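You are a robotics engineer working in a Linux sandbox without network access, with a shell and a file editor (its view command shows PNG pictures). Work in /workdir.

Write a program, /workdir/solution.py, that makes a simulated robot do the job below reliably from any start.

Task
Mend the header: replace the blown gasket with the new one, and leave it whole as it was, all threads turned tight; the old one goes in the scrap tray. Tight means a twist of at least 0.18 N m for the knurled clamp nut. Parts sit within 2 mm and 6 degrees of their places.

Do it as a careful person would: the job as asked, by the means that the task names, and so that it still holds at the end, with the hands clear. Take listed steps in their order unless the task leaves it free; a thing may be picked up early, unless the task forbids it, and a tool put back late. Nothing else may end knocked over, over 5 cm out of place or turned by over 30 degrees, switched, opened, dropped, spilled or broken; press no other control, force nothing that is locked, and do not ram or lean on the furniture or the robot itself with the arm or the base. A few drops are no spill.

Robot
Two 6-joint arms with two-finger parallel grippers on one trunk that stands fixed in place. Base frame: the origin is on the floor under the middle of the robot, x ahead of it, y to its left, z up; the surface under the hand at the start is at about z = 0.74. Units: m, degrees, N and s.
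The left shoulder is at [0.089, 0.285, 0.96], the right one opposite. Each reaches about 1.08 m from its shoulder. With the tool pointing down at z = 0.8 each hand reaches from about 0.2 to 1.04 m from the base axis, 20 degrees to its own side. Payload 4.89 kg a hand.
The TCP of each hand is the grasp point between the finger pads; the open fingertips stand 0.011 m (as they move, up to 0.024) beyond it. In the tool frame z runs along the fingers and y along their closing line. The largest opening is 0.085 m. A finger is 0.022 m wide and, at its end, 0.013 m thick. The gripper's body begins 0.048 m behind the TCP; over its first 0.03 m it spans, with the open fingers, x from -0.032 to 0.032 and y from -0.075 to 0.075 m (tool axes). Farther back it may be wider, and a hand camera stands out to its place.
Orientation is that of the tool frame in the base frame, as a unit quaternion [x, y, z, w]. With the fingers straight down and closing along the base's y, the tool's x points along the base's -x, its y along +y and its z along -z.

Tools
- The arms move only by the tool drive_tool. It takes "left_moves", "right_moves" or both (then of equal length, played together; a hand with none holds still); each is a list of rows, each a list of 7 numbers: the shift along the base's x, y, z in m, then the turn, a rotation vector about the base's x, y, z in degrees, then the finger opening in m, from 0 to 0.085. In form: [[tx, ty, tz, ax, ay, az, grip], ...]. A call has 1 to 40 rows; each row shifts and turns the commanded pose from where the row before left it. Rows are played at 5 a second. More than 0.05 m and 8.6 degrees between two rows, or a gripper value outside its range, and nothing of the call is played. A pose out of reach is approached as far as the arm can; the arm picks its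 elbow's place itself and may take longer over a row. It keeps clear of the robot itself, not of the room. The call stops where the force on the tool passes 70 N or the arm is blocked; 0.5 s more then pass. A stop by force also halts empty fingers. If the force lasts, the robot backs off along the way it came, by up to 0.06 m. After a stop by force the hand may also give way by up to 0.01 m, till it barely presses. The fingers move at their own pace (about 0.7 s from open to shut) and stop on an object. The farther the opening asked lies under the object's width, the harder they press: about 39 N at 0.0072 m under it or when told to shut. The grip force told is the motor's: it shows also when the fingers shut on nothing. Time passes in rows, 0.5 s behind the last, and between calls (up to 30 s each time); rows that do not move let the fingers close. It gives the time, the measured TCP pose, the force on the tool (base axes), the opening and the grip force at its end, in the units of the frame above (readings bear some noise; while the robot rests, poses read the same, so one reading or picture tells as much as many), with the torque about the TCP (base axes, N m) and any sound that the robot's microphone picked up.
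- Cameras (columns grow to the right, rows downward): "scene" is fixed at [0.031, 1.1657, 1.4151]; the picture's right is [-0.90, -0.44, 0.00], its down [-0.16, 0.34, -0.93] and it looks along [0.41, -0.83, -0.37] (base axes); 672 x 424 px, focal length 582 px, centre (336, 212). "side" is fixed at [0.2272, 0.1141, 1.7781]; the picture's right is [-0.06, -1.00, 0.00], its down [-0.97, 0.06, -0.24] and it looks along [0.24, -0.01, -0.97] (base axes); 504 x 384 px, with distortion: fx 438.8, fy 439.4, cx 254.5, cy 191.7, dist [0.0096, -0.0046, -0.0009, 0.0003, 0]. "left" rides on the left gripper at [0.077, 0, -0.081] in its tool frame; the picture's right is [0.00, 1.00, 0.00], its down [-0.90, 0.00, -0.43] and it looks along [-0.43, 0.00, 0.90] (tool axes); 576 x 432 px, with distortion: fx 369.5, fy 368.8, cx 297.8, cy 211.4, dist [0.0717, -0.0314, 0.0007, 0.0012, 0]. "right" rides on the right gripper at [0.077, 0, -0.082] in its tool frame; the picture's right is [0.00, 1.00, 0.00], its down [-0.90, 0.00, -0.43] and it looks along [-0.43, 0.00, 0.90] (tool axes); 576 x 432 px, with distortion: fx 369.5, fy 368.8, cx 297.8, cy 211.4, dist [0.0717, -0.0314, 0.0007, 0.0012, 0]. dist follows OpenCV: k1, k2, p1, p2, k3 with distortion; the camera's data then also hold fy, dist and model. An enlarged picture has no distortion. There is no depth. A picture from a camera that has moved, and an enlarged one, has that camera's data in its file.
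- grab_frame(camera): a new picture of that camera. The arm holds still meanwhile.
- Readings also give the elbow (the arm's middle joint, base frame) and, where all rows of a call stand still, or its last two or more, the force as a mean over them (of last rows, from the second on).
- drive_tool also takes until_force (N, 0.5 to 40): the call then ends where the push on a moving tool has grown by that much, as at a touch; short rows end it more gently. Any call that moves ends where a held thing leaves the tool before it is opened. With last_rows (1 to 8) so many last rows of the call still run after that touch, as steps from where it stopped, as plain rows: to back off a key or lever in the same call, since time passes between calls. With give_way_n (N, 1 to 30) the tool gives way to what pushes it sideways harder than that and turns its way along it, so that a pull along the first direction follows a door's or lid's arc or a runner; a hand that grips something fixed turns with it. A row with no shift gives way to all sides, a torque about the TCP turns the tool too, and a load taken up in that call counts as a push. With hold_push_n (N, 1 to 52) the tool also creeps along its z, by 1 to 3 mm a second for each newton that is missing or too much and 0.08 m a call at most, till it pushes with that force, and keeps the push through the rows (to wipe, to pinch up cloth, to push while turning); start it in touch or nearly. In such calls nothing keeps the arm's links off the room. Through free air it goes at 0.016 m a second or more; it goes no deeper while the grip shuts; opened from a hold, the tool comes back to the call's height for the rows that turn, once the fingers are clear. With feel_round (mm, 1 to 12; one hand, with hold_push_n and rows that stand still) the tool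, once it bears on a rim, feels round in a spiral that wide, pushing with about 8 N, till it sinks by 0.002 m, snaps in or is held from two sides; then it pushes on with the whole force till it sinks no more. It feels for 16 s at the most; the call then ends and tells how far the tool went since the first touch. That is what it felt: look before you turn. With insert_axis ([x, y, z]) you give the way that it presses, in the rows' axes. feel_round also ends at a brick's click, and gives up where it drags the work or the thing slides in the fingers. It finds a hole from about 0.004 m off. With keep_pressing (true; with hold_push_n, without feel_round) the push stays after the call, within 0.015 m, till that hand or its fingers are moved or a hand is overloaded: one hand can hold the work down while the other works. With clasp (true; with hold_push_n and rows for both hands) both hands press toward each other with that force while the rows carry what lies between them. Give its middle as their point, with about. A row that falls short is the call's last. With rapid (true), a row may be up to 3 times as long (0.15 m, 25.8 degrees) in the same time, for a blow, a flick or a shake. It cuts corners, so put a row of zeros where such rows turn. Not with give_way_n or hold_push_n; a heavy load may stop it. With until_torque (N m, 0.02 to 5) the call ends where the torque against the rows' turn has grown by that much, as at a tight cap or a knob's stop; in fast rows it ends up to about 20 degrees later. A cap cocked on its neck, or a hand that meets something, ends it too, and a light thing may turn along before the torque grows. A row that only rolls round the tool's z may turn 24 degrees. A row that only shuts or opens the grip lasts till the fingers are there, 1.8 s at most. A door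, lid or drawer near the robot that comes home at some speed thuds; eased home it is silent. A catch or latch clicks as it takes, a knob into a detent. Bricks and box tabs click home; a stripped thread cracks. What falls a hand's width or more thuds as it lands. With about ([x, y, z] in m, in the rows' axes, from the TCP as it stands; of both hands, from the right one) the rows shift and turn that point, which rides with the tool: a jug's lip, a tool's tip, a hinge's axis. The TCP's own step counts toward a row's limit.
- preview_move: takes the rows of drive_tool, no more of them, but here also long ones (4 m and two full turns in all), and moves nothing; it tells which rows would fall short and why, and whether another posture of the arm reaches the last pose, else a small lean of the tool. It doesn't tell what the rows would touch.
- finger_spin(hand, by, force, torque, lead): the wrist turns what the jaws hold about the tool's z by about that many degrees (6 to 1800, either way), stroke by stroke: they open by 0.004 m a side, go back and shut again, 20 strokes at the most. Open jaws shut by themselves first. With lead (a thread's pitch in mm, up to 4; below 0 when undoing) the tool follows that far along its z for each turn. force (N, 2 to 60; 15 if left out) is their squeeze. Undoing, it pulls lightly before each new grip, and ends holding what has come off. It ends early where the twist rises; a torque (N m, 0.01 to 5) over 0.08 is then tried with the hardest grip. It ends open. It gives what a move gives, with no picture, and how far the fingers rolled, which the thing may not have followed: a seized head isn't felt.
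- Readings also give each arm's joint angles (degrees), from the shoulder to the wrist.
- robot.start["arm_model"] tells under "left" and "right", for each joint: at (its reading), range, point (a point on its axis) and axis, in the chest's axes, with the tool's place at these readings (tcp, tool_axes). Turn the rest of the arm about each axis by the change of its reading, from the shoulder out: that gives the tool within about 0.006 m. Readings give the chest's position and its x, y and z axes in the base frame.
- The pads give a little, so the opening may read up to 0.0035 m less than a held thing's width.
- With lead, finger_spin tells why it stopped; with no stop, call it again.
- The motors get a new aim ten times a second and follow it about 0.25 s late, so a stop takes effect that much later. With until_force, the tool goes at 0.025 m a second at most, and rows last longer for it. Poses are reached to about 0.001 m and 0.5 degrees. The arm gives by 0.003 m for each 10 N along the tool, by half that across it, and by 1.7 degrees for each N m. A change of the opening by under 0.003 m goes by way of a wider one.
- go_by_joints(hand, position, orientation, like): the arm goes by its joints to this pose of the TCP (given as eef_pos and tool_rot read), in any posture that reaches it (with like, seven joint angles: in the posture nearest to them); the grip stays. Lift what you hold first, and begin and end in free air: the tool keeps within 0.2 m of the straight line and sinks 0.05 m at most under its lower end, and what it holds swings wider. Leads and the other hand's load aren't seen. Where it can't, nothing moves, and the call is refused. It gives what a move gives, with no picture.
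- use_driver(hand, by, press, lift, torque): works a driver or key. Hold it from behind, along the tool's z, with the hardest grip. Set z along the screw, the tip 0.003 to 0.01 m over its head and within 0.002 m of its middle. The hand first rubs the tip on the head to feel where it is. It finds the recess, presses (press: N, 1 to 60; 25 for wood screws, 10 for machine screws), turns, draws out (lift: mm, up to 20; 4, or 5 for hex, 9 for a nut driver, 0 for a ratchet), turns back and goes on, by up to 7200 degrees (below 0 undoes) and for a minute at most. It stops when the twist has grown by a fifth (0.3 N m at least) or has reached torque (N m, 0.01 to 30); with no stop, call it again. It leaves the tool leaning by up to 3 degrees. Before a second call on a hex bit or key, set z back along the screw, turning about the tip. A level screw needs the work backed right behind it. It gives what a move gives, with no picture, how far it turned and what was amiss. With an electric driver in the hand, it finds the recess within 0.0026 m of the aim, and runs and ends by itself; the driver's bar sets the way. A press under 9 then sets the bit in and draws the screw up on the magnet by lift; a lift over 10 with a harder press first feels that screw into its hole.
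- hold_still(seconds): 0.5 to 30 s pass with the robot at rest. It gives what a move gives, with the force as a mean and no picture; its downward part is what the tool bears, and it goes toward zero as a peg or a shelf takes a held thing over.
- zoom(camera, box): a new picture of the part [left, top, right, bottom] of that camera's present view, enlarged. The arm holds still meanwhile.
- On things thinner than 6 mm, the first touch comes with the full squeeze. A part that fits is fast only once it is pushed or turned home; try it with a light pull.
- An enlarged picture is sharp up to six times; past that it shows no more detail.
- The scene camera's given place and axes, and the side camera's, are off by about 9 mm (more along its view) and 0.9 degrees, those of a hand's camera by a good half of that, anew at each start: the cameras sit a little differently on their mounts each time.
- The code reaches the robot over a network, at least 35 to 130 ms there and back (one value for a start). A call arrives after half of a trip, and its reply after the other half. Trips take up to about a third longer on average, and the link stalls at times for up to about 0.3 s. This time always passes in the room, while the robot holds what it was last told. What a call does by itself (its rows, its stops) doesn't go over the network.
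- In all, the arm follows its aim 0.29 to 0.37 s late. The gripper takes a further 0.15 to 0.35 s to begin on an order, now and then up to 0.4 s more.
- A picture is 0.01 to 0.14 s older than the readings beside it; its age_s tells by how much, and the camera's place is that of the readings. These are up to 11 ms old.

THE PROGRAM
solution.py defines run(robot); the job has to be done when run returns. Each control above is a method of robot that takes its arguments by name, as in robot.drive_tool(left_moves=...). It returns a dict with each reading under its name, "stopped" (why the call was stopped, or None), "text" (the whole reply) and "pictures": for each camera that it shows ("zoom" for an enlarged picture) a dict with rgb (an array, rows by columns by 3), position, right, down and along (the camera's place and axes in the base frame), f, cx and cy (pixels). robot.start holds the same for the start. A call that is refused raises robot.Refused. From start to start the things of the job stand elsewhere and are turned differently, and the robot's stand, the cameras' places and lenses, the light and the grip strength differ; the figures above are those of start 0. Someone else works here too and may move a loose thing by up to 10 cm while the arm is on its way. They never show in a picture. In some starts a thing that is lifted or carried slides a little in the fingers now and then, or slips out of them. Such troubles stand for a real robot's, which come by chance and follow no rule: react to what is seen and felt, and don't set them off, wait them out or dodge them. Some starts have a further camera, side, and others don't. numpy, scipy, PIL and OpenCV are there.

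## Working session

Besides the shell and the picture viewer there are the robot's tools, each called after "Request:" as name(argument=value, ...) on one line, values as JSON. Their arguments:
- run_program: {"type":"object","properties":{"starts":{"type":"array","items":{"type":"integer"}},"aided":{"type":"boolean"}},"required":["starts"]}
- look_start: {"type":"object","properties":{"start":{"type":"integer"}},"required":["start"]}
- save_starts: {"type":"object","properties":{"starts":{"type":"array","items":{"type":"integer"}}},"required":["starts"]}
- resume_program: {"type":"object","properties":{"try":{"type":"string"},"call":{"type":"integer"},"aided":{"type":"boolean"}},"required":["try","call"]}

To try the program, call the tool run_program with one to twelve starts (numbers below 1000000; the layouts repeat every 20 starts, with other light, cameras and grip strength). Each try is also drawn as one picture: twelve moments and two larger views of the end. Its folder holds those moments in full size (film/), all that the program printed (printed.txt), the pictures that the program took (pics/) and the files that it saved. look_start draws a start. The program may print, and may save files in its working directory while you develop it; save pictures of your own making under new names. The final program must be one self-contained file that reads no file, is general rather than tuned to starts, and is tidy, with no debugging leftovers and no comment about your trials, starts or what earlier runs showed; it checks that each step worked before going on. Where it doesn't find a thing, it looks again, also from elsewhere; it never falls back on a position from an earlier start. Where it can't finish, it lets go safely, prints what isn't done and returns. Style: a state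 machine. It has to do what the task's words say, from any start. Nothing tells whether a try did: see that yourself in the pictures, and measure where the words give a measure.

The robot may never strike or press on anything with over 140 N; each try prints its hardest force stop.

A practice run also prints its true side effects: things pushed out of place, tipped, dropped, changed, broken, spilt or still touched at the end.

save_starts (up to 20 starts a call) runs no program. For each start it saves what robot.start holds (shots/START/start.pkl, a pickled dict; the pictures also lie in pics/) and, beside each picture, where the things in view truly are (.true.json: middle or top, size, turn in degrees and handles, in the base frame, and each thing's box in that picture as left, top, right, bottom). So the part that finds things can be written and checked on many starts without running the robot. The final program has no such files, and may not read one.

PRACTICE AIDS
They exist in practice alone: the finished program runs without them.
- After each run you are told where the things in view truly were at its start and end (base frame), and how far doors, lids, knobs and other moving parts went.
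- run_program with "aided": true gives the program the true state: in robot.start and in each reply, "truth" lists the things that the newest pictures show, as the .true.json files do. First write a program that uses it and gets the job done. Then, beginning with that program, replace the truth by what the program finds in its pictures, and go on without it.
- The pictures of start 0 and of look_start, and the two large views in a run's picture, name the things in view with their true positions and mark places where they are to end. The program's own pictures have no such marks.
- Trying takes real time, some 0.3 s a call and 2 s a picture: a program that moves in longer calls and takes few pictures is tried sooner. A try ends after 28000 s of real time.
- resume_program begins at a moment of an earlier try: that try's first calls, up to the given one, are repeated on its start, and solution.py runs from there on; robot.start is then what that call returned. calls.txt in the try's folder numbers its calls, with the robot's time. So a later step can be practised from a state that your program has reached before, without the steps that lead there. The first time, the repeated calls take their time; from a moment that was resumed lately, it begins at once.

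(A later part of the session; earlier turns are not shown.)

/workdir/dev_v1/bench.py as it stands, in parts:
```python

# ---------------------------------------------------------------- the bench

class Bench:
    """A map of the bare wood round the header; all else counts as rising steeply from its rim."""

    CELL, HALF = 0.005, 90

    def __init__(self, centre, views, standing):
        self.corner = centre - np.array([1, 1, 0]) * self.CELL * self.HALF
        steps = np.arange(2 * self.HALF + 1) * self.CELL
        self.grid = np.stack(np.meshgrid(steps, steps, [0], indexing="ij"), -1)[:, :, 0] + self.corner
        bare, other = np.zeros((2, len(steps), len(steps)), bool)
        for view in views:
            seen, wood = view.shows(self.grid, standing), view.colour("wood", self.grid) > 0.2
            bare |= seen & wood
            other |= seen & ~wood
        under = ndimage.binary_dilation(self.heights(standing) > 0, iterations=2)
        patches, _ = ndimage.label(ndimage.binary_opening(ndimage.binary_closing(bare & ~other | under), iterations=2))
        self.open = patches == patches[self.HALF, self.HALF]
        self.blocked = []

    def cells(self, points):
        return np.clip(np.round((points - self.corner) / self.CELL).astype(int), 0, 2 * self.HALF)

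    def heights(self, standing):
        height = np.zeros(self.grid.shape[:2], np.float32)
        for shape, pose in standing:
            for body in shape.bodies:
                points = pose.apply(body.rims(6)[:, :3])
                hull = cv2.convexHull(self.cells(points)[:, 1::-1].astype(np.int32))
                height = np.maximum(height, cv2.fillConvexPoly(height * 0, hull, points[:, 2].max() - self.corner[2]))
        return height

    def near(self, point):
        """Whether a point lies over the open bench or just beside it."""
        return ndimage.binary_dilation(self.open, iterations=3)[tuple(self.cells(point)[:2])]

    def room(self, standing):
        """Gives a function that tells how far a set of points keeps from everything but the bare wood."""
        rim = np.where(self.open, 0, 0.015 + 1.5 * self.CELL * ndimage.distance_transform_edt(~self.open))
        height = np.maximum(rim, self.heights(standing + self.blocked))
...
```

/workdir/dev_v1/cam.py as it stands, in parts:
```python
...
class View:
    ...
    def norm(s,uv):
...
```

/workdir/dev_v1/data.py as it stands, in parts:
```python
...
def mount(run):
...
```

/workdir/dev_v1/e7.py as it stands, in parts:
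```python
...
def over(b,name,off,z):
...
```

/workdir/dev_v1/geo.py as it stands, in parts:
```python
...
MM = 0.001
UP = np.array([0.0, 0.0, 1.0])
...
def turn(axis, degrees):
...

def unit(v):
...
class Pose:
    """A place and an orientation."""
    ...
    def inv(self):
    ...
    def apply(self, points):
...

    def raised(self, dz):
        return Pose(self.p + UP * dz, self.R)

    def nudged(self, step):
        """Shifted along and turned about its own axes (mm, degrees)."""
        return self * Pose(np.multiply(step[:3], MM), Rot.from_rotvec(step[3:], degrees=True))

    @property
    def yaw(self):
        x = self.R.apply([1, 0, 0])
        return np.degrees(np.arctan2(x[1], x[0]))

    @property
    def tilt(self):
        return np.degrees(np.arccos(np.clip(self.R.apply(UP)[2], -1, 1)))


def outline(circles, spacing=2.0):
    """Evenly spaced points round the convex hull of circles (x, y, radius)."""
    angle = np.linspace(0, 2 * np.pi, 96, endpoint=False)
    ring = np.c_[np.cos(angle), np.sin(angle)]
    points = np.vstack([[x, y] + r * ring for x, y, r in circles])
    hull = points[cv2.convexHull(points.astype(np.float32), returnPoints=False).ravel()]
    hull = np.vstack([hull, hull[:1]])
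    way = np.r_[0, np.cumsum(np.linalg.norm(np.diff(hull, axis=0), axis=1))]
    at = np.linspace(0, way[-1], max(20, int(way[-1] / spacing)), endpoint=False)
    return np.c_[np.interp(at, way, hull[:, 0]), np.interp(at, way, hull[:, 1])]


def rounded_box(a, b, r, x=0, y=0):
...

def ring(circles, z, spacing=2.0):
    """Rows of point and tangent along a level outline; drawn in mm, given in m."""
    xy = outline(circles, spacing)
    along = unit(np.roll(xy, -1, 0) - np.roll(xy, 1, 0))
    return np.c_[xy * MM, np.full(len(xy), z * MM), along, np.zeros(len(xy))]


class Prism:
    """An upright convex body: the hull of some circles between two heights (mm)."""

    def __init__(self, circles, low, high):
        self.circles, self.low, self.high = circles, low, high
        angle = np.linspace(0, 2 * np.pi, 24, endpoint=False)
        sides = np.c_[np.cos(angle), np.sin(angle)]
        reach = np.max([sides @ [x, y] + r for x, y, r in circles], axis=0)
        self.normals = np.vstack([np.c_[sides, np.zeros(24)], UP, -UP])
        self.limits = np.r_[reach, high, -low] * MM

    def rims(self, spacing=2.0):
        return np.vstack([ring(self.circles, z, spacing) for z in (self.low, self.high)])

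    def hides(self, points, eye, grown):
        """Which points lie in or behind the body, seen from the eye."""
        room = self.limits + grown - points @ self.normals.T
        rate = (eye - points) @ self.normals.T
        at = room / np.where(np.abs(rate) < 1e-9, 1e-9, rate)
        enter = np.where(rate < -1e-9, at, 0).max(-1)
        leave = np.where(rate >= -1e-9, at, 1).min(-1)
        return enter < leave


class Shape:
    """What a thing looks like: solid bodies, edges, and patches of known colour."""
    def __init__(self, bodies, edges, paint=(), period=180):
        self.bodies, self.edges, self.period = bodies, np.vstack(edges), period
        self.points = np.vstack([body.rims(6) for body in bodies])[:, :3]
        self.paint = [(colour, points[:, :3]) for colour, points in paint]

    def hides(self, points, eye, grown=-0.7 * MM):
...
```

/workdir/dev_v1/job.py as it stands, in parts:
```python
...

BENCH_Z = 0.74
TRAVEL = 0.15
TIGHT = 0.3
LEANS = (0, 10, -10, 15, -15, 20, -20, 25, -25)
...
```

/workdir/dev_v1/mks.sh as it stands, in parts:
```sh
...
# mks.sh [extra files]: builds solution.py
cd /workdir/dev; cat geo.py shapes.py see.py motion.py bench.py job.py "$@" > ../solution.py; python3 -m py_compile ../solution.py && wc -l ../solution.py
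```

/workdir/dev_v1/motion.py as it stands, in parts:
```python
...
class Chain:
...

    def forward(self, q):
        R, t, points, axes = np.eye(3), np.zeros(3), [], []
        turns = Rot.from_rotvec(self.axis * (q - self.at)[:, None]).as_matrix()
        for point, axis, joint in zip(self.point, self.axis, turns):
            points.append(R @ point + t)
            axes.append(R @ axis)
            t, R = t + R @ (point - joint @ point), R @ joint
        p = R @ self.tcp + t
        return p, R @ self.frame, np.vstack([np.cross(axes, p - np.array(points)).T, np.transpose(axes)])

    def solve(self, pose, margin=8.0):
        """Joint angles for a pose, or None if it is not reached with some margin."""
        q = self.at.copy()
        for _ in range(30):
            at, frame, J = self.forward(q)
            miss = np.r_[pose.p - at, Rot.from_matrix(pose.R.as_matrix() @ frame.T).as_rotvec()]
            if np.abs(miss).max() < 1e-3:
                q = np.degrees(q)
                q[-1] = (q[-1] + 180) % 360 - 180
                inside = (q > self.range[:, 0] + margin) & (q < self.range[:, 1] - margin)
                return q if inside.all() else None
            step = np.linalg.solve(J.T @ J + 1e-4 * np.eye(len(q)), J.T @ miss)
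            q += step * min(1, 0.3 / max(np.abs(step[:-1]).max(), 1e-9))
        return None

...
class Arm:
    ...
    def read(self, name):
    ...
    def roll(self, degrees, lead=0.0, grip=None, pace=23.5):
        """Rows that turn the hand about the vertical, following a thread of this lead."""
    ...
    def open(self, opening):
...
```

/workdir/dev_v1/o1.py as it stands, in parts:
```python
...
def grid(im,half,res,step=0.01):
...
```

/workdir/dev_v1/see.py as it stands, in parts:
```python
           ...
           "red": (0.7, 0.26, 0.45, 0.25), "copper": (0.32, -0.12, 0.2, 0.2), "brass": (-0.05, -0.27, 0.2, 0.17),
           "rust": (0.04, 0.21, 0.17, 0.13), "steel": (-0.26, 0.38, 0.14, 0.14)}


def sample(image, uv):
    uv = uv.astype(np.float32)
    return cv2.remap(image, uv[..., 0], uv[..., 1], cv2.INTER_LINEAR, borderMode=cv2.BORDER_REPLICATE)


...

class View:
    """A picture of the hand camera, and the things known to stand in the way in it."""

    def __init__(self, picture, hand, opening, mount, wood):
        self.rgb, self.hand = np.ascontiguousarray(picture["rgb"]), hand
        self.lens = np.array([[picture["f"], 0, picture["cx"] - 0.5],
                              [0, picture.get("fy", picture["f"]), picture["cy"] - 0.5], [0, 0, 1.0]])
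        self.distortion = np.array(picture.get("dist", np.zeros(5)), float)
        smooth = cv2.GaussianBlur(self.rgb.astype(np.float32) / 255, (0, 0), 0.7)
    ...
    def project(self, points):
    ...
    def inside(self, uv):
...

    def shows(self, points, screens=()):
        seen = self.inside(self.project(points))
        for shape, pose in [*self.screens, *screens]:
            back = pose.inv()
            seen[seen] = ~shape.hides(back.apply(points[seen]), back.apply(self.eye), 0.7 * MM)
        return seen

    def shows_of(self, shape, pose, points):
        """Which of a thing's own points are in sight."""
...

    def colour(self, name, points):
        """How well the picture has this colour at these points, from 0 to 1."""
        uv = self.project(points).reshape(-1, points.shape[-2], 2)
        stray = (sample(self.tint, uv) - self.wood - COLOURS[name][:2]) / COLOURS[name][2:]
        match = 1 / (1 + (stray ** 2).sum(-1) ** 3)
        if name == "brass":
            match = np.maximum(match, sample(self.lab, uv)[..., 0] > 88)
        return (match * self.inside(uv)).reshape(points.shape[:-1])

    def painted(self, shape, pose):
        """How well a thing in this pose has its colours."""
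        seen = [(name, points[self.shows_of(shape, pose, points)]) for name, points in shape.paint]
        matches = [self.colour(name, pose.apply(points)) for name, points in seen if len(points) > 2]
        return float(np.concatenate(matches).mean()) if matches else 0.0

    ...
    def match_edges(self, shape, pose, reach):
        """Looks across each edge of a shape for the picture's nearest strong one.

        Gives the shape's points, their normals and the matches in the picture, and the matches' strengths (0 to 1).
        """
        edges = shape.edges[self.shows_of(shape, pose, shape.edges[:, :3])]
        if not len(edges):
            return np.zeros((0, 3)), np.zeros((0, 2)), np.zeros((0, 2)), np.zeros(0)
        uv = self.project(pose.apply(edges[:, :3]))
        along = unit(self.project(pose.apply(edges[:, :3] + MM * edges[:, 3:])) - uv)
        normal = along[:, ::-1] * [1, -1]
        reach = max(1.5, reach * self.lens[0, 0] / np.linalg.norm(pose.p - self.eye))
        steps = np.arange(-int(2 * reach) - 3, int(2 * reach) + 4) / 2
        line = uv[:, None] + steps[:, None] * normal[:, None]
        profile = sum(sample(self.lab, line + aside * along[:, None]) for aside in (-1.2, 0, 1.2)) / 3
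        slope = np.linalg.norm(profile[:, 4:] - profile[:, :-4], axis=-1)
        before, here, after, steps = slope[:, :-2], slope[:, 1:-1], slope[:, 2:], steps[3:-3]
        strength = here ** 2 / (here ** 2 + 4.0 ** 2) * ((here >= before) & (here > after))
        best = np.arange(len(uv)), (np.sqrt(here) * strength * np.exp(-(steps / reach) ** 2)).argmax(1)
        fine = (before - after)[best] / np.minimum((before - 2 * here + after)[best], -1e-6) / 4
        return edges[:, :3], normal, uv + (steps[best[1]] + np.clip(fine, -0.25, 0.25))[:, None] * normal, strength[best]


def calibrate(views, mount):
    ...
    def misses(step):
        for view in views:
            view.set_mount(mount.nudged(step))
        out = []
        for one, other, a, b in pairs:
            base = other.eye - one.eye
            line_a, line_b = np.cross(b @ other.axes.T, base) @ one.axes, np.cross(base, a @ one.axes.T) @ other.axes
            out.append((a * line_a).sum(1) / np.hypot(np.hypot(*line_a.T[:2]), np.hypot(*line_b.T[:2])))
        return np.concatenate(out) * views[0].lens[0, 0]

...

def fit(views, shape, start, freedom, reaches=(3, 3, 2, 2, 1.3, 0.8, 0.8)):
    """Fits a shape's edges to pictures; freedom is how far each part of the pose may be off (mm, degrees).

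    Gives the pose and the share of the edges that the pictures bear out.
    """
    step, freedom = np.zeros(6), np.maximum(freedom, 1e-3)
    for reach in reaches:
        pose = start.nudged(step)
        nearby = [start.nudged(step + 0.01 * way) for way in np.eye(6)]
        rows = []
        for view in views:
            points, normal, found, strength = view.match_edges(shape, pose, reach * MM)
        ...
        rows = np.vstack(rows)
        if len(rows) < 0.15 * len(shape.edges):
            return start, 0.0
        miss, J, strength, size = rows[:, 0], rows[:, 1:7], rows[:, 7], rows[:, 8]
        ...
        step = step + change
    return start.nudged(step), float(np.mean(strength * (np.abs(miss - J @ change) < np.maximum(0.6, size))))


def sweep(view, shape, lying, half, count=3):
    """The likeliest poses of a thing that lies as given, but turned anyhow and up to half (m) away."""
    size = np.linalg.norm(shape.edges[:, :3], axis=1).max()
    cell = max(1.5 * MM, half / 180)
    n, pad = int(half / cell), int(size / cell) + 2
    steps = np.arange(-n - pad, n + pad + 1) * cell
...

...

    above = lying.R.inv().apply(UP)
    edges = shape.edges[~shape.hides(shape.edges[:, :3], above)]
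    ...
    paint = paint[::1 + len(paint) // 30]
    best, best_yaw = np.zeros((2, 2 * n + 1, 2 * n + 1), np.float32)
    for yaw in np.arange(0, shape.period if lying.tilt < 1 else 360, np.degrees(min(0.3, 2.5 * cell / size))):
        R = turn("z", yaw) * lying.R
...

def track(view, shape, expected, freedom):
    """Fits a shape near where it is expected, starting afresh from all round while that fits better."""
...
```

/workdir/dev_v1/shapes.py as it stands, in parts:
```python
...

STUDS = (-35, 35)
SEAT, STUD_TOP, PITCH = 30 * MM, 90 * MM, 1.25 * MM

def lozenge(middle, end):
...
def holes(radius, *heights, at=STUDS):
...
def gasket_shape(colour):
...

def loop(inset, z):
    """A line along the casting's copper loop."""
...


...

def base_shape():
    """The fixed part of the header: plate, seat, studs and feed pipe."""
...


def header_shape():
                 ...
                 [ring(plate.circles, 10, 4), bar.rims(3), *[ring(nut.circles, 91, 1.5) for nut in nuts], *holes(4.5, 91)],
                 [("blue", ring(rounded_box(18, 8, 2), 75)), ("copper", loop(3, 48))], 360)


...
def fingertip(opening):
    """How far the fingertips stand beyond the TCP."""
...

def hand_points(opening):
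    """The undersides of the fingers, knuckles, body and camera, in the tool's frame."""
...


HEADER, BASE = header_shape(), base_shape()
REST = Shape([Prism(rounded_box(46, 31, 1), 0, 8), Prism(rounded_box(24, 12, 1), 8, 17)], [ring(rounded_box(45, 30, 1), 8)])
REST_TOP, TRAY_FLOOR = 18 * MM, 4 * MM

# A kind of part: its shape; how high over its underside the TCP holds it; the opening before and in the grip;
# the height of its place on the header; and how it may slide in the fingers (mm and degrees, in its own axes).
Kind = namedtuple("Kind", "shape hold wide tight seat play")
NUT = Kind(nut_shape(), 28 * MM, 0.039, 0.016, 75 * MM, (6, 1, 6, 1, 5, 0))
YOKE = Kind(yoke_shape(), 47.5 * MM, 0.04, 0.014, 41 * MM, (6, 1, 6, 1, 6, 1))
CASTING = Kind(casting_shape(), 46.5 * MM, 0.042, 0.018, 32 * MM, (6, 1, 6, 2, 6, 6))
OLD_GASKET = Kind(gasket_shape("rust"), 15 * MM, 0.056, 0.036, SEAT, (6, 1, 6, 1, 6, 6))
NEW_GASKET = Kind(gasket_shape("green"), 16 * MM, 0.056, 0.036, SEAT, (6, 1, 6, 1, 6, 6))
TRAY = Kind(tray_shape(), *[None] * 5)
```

```bash
cd /workdir/dev; python3 - <<'E'
def edit(name,*pairs):
    s=open(name).read()
    for a,b in pairs:
        assert s.count(a)==1,(name,s.count(a),a[:60])
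        s=s.replace(a,b)
    open(name,'w').write(s)
def between(name,a,b):
    s=open(name).read(); i=s.index(a); return s[i:s.index(b,i)] if b else s[i:]

edit('geo.py',
(between('geo.py','def ring(','class Prism'),'''def ring(circles, z, spacing=2.0):
    """Rows of point, tangent and radius (none) along a level outline; drawn in mm, given in m."""
    xy = outline(circles, spacing)
    along = unit(np.roll(xy, -1, 0) - np.roll(xy, 1, 0))
    return np.c_[xy * MM, np.full(len(xy), z * MM), along, np.zeros((len(xy), 2))]


def flanks(line, radius):
    """The two outlines of a round rod that runs along a line."""
    return np.vstack([np.c_[line[:, :6], np.full(len(line), side * radius * MM)] for side in (-1, 1)])


'''),
('''    def hides(self, points, eye, grown):
''','''    def flanks(self):
        (x, y, radius), = self.circles
        return flanks(np.array([[x * MM, y * MM, z * MM, *UP] for z in np.arange(self.low + 1, self.high, 2)]), radius)

    def distance(self, points):
        return (points @ self.normals.T - self.limits).max(-1)

    def hides(self, points, eye, grown):
'''),
('''        self.paint = [(colour, points[:, :3]) for colour, points in paint]
''','''        self.size = np.linalg.norm(self.points, axis=1).max()
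        self.paint = [(colour, points[:, :3]) for colour, points in paint]

    def bottom(self, pose):
        return pose.apply(self.points)[:, 2].min()

    def distance(self, points):
        return np.min([body.distance(points) for body in self.bodies], axis=0)

    def edges_from(self, eye):
        """Points and tangents of the edges that are in sight from there."""
        points, along, radius = np.split(self.edges, [3, 6], axis=1)
        across = np.cross(along, unit(eye - points))
        sine = np.linalg.norm(across, axis=1)
        points = points + radius * across / np.maximum(sine, 1e-6)[:, None]
        seen = (sine > 0.35) & ~self.hides(points, eye)
        return points[seen], along[seen]
'''),
('''    ring = np.c_[np.cos(angle), np.sin(angle)]
    points = np.vstack([[x, y] + r * ring for x, y, r in circles])''','''    points = np.vstack([[x, y] + r * np.c_[np.cos(angle), np.sin(angle)] for x, y, r in circles])'''),
('''    @property
    def yaw(self):''','''    def apart(self, other):
        return np.linalg.norm(self.p - other.p)

    def angle(self, other):
        return np.degrees((self.R * other.R.inv()).magnitude())

    @property
    def yaw(self):'''))

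edit('shapes.py',
(between('shapes.py','def loop(','def base_shape'),'''def loop(z):
    """The middle line of the casting's copper loop."""
    line = ring(rounded_box(9, 30, 8, y=43), z)
    return line[line[:, 1] > 30 * MM]


def casting_shape():
    flange, boss = Prism(lozenge(19.75, 10.75), 0.2, 8.7), Prism([(0, 0, 14)], 8.7, 31.6)
    tube = Prism(rounded_box(12, 33, 11, y=43), 15.5, 16.5)
    return Shape([flange, boss, tube], [flange.rims(), boss.rims(), boss.flanks(), flanks(loop(16), 3), *holes(4.7, 0.2, 8.6)],
                 [("copper", loop(16))], 360)


def yoke_shape():
    bar = Prism(rounded_box(45.9, 12, 3), 25, 33.6)
    legs = [Prism([(x, 0, 9)], 0, 25) for x in STUDS]
    return Shape([bar, *legs], [bar.rims(), *[ring(leg.circles, 0) for leg in legs], *[leg.flanks() for leg in legs],
                                *holes(4.6, 0, 33.6)], [("blue", ring(rounded_box(43, 8, 2), 29.5, 5))])


def nut_shape():
    body, collar = Prism([(0, 0, 12.45)], 5, 16.1), Prism([(0, 0, 8)], 0, 5)
    return Shape([body, collar], [body.rims(1.5), body.flanks(), ring(collar.circles, 0, 1.5), collar.flanks(),
                                  *holes(4.5, 0, 16, at=[0])], [("brass", ring([(0, 0, 9.5)], 11))], 1)


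def tray_shape():
    rim = rounded_box(69, 49, 7)
    walls = ([Prism(rounded_box(66, 1.5, 1, y=y), 0, 21.5) for y in (-47.5, 47.5)]
             + [Prism(rounded_box(1.5, 46, 1, x=x), 0, 21.5) for x in (-67.5, 67.5)])
    return Shape([Prism(rim, 0, 3), *walls], [ring(rim, 21.5, 4)],
                 [("red", ring(rounded_box(a, a - 20, 5), 22, 12)) for a in (64, 45)])


'''),
('("copper", loop(3, 48))','("copper", loop(48))'),
(between('shapes.py','def hand_points','HEADER, BASE'),'''def block(low, high, spacing):
    """Points that fill a box; drawn in mm, given in m."""
    sides = [np.linspace(a, b, int(np.ceil((b - a) / spacing)) + 1) for a, b in zip(low, high)]
    return np.stack(np.meshgrid(*sides), -1).reshape(-1, 3) * MM


def finger_points(opening):
    side, tip = opening / MM / 2, fingertip(opening) / MM
    points = np.vstack([block((-11, side, z), (11, side + 13, z), 8) for z in (tip, tip - 15, tip - 30)])
    return np.vstack([points, points * [1, -1, 1]])


def hand_points(opening):
    """The knuckles, the gripper's body, the camera and the wrist, in the tool's frame."""
    side = opening / MM / 2 + 33
    return np.vstack([block((-15, -side, -22), (15, side, -22), 15), block((-32, -68, -78), (32, 68, -48), 22),
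                      block((55, -22, -105), (100, 22, -66), 20), block((-40, -40, -280), (40, 40, -110), 40)])


'''),
(between('shapes.py','# A kind of part',None),'''# A kind of part: its shape; how high over its underside the TCP holds it; the opening before and in the grip;
# the height of its place on the header; the ways it can lie (roll, pitch, height over the bench);
# and the point by which it is turned up, with the fingers closing along its x, when it has fallen over.
Kind = namedtuple("Kind", "shape hold wide tight seat lies handle")
FLAT = ((0, 0, 0), (0, 0, REST_TOP), (0, 0, SEAT))
NUT = Kind(nut_shape(), 28 * MM, 0.039, 0.016, 75 * MM, ((0, 0, 0), (50, 0, 0), (90, 0, 0), (180, 0, 0)), (0, 0, 10.5))
YOKE = Kind(yoke_shape(), 47.5 * MM, 0.04, 0.008, 41 * MM, ((0, 0, 0), (84, 0, 0), (180, 0, 0)), (35, 0, 5.5))
CASTING = Kind(casting_shape(), 46.5 * MM, 0.042, 0.014, 32 * MM,
               ((0, 0, 0), (104, -14, 0), (104, 14, 0), (180, 0, 0)), (0, 45, 16))
OLD_GASKET = Kind(gasket_shape("rust"), 15 * MM, 0.056, 0.036, SEAT, FLAT, None)
NEW_GASKET = Kind(gasket_shape("green"), 16 * MM, 0.056, 0.036, SEAT, FLAT, None)
TRAY = Kind(tray_shape(), None, None, None, None, FLAT[:1], None)
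'''))

edit('see.py',
(between('see.py','    def shows(self','    def colour'),'''    def shows(self, points, screens=()):
        return self.inside(self.project(points)) & ~hidden(points, self.eye, [*self.screens, *screens])

'''),
('''class View:''','''def hidden(points, eye, screens):
    """Which points lie behind one of these things (shape and pose)."""
    backs = [(shape, pose.inv()) for shape, pose in screens]
    return np.any([shape.hides(back.apply(points), back.apply(eye), 0.7 * MM) for shape, back in backs], axis=0)


class View:'''),
('sample(self.lab, uv)[..., 0] > 88','sample(self.lab, uv)[..., 0] > 78'),
('''        seen = [(name, points[self.shows_of(shape, pose, points)]) for name, points in shape.paint]''','''        seen = [(name, points[self.shows(pose.apply(points))]) for name, points in shape.paint]'''),
('''        edges = shape.edges[self.shows_of(shape, pose, shape.edges[:, :3])]
        if not len(edges):
            return np.zeros((0, 3)), np.zeros((0, 2)), np.zeros((0, 2)), np.zeros(0)
        uv = self.project(pose.apply(edges[:, :3]))
        along = unit(self.project(pose.apply(edges[:, :3] + MM * edges[:, 3:])) - uv)
''','''        points, tangents = shape.edges_from(pose.inv().apply(self.eye))
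        seen = self.shows(pose.apply(points))
        if not seen.any():
            return np.zeros((0, 3)), np.zeros((0, 2)), np.zeros((0, 2)), np.zeros(0)
        uv = self.project(pose.apply(points[seen]))
        along = unit(self.project(pose.apply(points[seen] + MM * tangents[seen])) - uv)
'''),
('return edges[:, :3], normal, uv','return points[seen], normal, uv'),
(between('see.py','def fit(','        rows = []'),'''def fit(views, shape, start, freedom, reaches=(3, 3, 2, 2, 1.3, 0.8, 0.8), axes=Rot.identity()):
    """Fits a shape's edges to pictures; freedom is how far the pose may be off along and about the axes (mm, degrees).

    Gives the pose and the share of the edges that the pictures bear out.
    """
    step, freedom = np.zeros(6), np.maximum(freedom, 1e-3)
    for reach in reaches:
        pose = start.nudged(step, axes)
        nearby = [start.nudged(step + 0.01 * way, axes) for way in np.eye(6)]
'''),
('''    return start.nudged(step), float(np.mean(strength * (np.abs(miss - J @ change) < np.maximum(0.6, size))))''','''    borne_out = np.abs(miss - J @ change) < np.maximum(0.6, size)
    return Sighting(start.nudged(step, axes), float(np.mean(strength * borne_out)))'''),
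('            return start, 0.0','            return Sighting(start, 0.0)'),
('''def sample(image, uv):''','''Sighting = namedtuple("Sighting", "pose support")


def best_of(sightings):
    return max(filter(None, sightings), key=lambda seen: seen.support, default=None)


def sample(image, uv):'''),
('(-0.26, 0.38, 0.14, 0.14)}\n\n\n','(-0.26, 0.38, 0.14, 0.14)}\n'),
('''    size = np.linalg.norm(shape.edges[:, :3], axis=1).max()
''',''),
('int(size / cell) + 2','int(shape.size / cell) + 4'),
('2.5 * cell / size','2.5 * cell / shape.size'),
(between('see.py','    above = lying.R','    best, best_yaw'),'''    edges = np.hstack(shape.edges_from(lying.R.inv().apply(UP)))
    edges = edges[::1 + len(edges) // 130]
    paint = [(name, point) for name, points in shape.paint for point in points]
    paint = paint[::1 + len(paint) // 30]
'''),
('shape.period if lying.tilt < 1 else 360','shape.period if lying.tilt % 180 < 1 else 360'),
(between('see.py','def track(',None),'''def track(view, shape, expected, freedom, axes=Rot.identity()):
    """Fits a shape near where it is expected, starting afresh from all round while that fits better."""
    ways = np.diag(freedom)[np.greater(freedom, 2)]
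    seen = fit([view], shape, expected, freedom, axes=axes)
    for _ in range(4):
        other = best_of(fit([view], shape, seen.pose.nudged(size * way, axes), freedom, (3, 2, 1.3, 0.8), axes)
                        for size in (0.6, -0.6, 1.4, -1.4) for way in ways if seen.support < 0.8)
        if not other or other.support < seen.support + 0.02:
            break
        seen = other
    return fit([view], shape, seen.pose, freedom, (1.3, 0.8, 0.8), axes)
'''))
edit('geo.py',(between('geo.py','    def nudged(','    def apart'),'''    def nudged(self, step, axes):
        """Shifted along and turned about these axes (mm, degrees)."""
        return Pose(self.p + axes.apply(step[:3]) * MM, Rot.from_rotvec(axes.apply(step[3:]), degrees=True) * self.R)

'''))
s=open('see.py').read(); s=s.replace('mount.nudged(step)','mount.nudged(step, mount.R)'); open('see.py','w').write(s)

edit('motion.py',
('''        return p, R @ self.frame, np.vstack([np.cross(axes, p - np.array(points)).T, np.transpose(axes)])''',
'''        return p, R @ self.frame, np.array(points), np.array(axes)'''),
('''        """Joint angles for a pose, or None if it is not reached with some margin."""''','''        """Joint angles for a pose, or None if it is not reached with some margin and the wrist high enough."""'''),
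('''            at, frame, J = self.forward(q)
''','''            at, frame, points, axes = self.forward(q)
'''),
('''                return q if inside.all() else None
''','''                return q if inside.all() and points[:-1, 2].min() > BENCH_Z + 0.135 else None
            J = np.hstack([np.cross(axes, at - points), axes]).T
'''),
('''    def forward(self, q):
''','''    def forward(self, q):
        """The tool's place and axes, and the joints' places and axes."""
'''))
edit('shapes.py',('STUDS = (-35, 35)\n','BENCH_Z = 0.74\nSTUDS = (-35, 35)\n'))

open('bench.py','w').write('''

# ---------------------------------------------------------------- the bench

def clearance(points, things):
    """How far each point is from the nearest of these things (shape and pose), up to 3 cm."""
    room = np.full(points.shape[:-1], 0.03)
    for shape, pose in things:
        near = np.linalg.norm(points - pose.p, axis=-1) < shape.size + 0.03
        room[near] = np.minimum(room[near], shape.distance(pose.inv().apply(points[near])))
    return room


class Bench:
    """A map of the bare wood round the header; all else counts as rising steeply from its rim."""

    CELL, HALF = 0.005, 90

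    def __init__(self, centre, views, standing):
        self.corner = centre - np.array([1, 1, 0]) * self.CELL * self.HALF
        steps = np.arange(2 * self.HALF + 1) * self.CELL
        self.grid = np.stack(np.meshgrid(steps, steps, [0], indexing="ij"), -1)[:, :, 0] + self.corner
        bare, other = np.zeros((2, len(steps), len(steps)), bool)
        for view in views:
            seen, wood = view.shows(self.grid, standing), view.colour("wood", self.grid) > 0.2
            bare |= seen & wood
            other |= seen & ~wood
        under = clearance(self.grid, standing) < 0.012
        patches, _ = ndimage.label(ndimage.binary_opening(ndimage.binary_closing(bare & ~other | under), iterations=2))
        self.open = patches == patches[self.HALF, self.HALF]
        self.beyond = (ndimage.distance_transform_edt(~self.open) - ndimage.distance_transform_edt(self.open)) * self.CELL
        self.blocked = []

    def beyond_rim(self, points):
        """How far points are outside the bare wood; below zero over it."""
        i, j, _ = np.moveaxis(np.clip(np.round((points - self.corner) / self.CELL).astype(int), 0, 2 * self.HALF), -1, 0)
        return self.beyond[i, j]

    def room(self, points, standing):
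        """How far a set of points keeps from everything but the bare wood."""
        beyond, height = self.beyond_rim(points), points[..., 2] - self.corner[2]
        rim = np.maximum(-beyond, (height - 0.015 - 1.5 * beyond) / 1.8)
        return np.minimum(rim, clearance(points, standing + self.blocked)).min(-1)

    def spots(self, points, yaws, standing):
        """Poses on the bench at which a set of points has room, the best first."""
        inland = ndimage.distance_transform_edt(ndimage.binary_fill_holes(self.open)) * self.CELL
        places, inland = self.grid[::2, ::2].reshape(-1, 3), inland[::2, ::2].ravel()
        remote = 0.03 * np.linalg.norm(places - self.grid[self.HALF, self.HALF], axis=1) - 0.1 * np.minimum(inland, 0.08)
        bare = self.room(places[:, None], standing) > 0.015
        places, remote, found = places[bare], remote[bare], []
        for rank, yaw in enumerate(yaws):
            room = self.room(places[:, None] + turn("z", yaw).apply(points), standing)
            cost = remote - np.minimum(room, 0.02) + 0.002 * rank / len(yaws)
            found += [(cost[i], i, yaw) for i in np.flatnonzero(room > 0.006)]
        return (Pose(places[i], turn("z", yaw)) for _, i, yaw in sorted(found))
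''')
E
grep -n "nudged" *.py | grep -E "^(geo|see|motion|bench|shapes)"; python3 -c "import scipy; print(scipy.__version__)"
```

```text
geo.py:49:    def nudged(self, step, axes):
see.py:136:            view.set_mount(mount.nudged(step, mount.R))
see.py:147:    return mount.nudged(step, mount.R), int((np.abs(misses(step)) < 1).sum())
see.py:157:        pose = start.nudged(step, axes)
see.py:158:        nearby = [start.nudged(step + 0.01 * way, axes) for way in np.eye(6)]
see.py:175:    return Sighting(start.nudged(step, axes), float(np.mean(strength * borne_out)))
see.py:222:        other = best_of(fit([view], shape, seen.pose.nudged(size * way, axes), freedom, (3, 2, 1.3, 0.8), axes)
1.16.1
```

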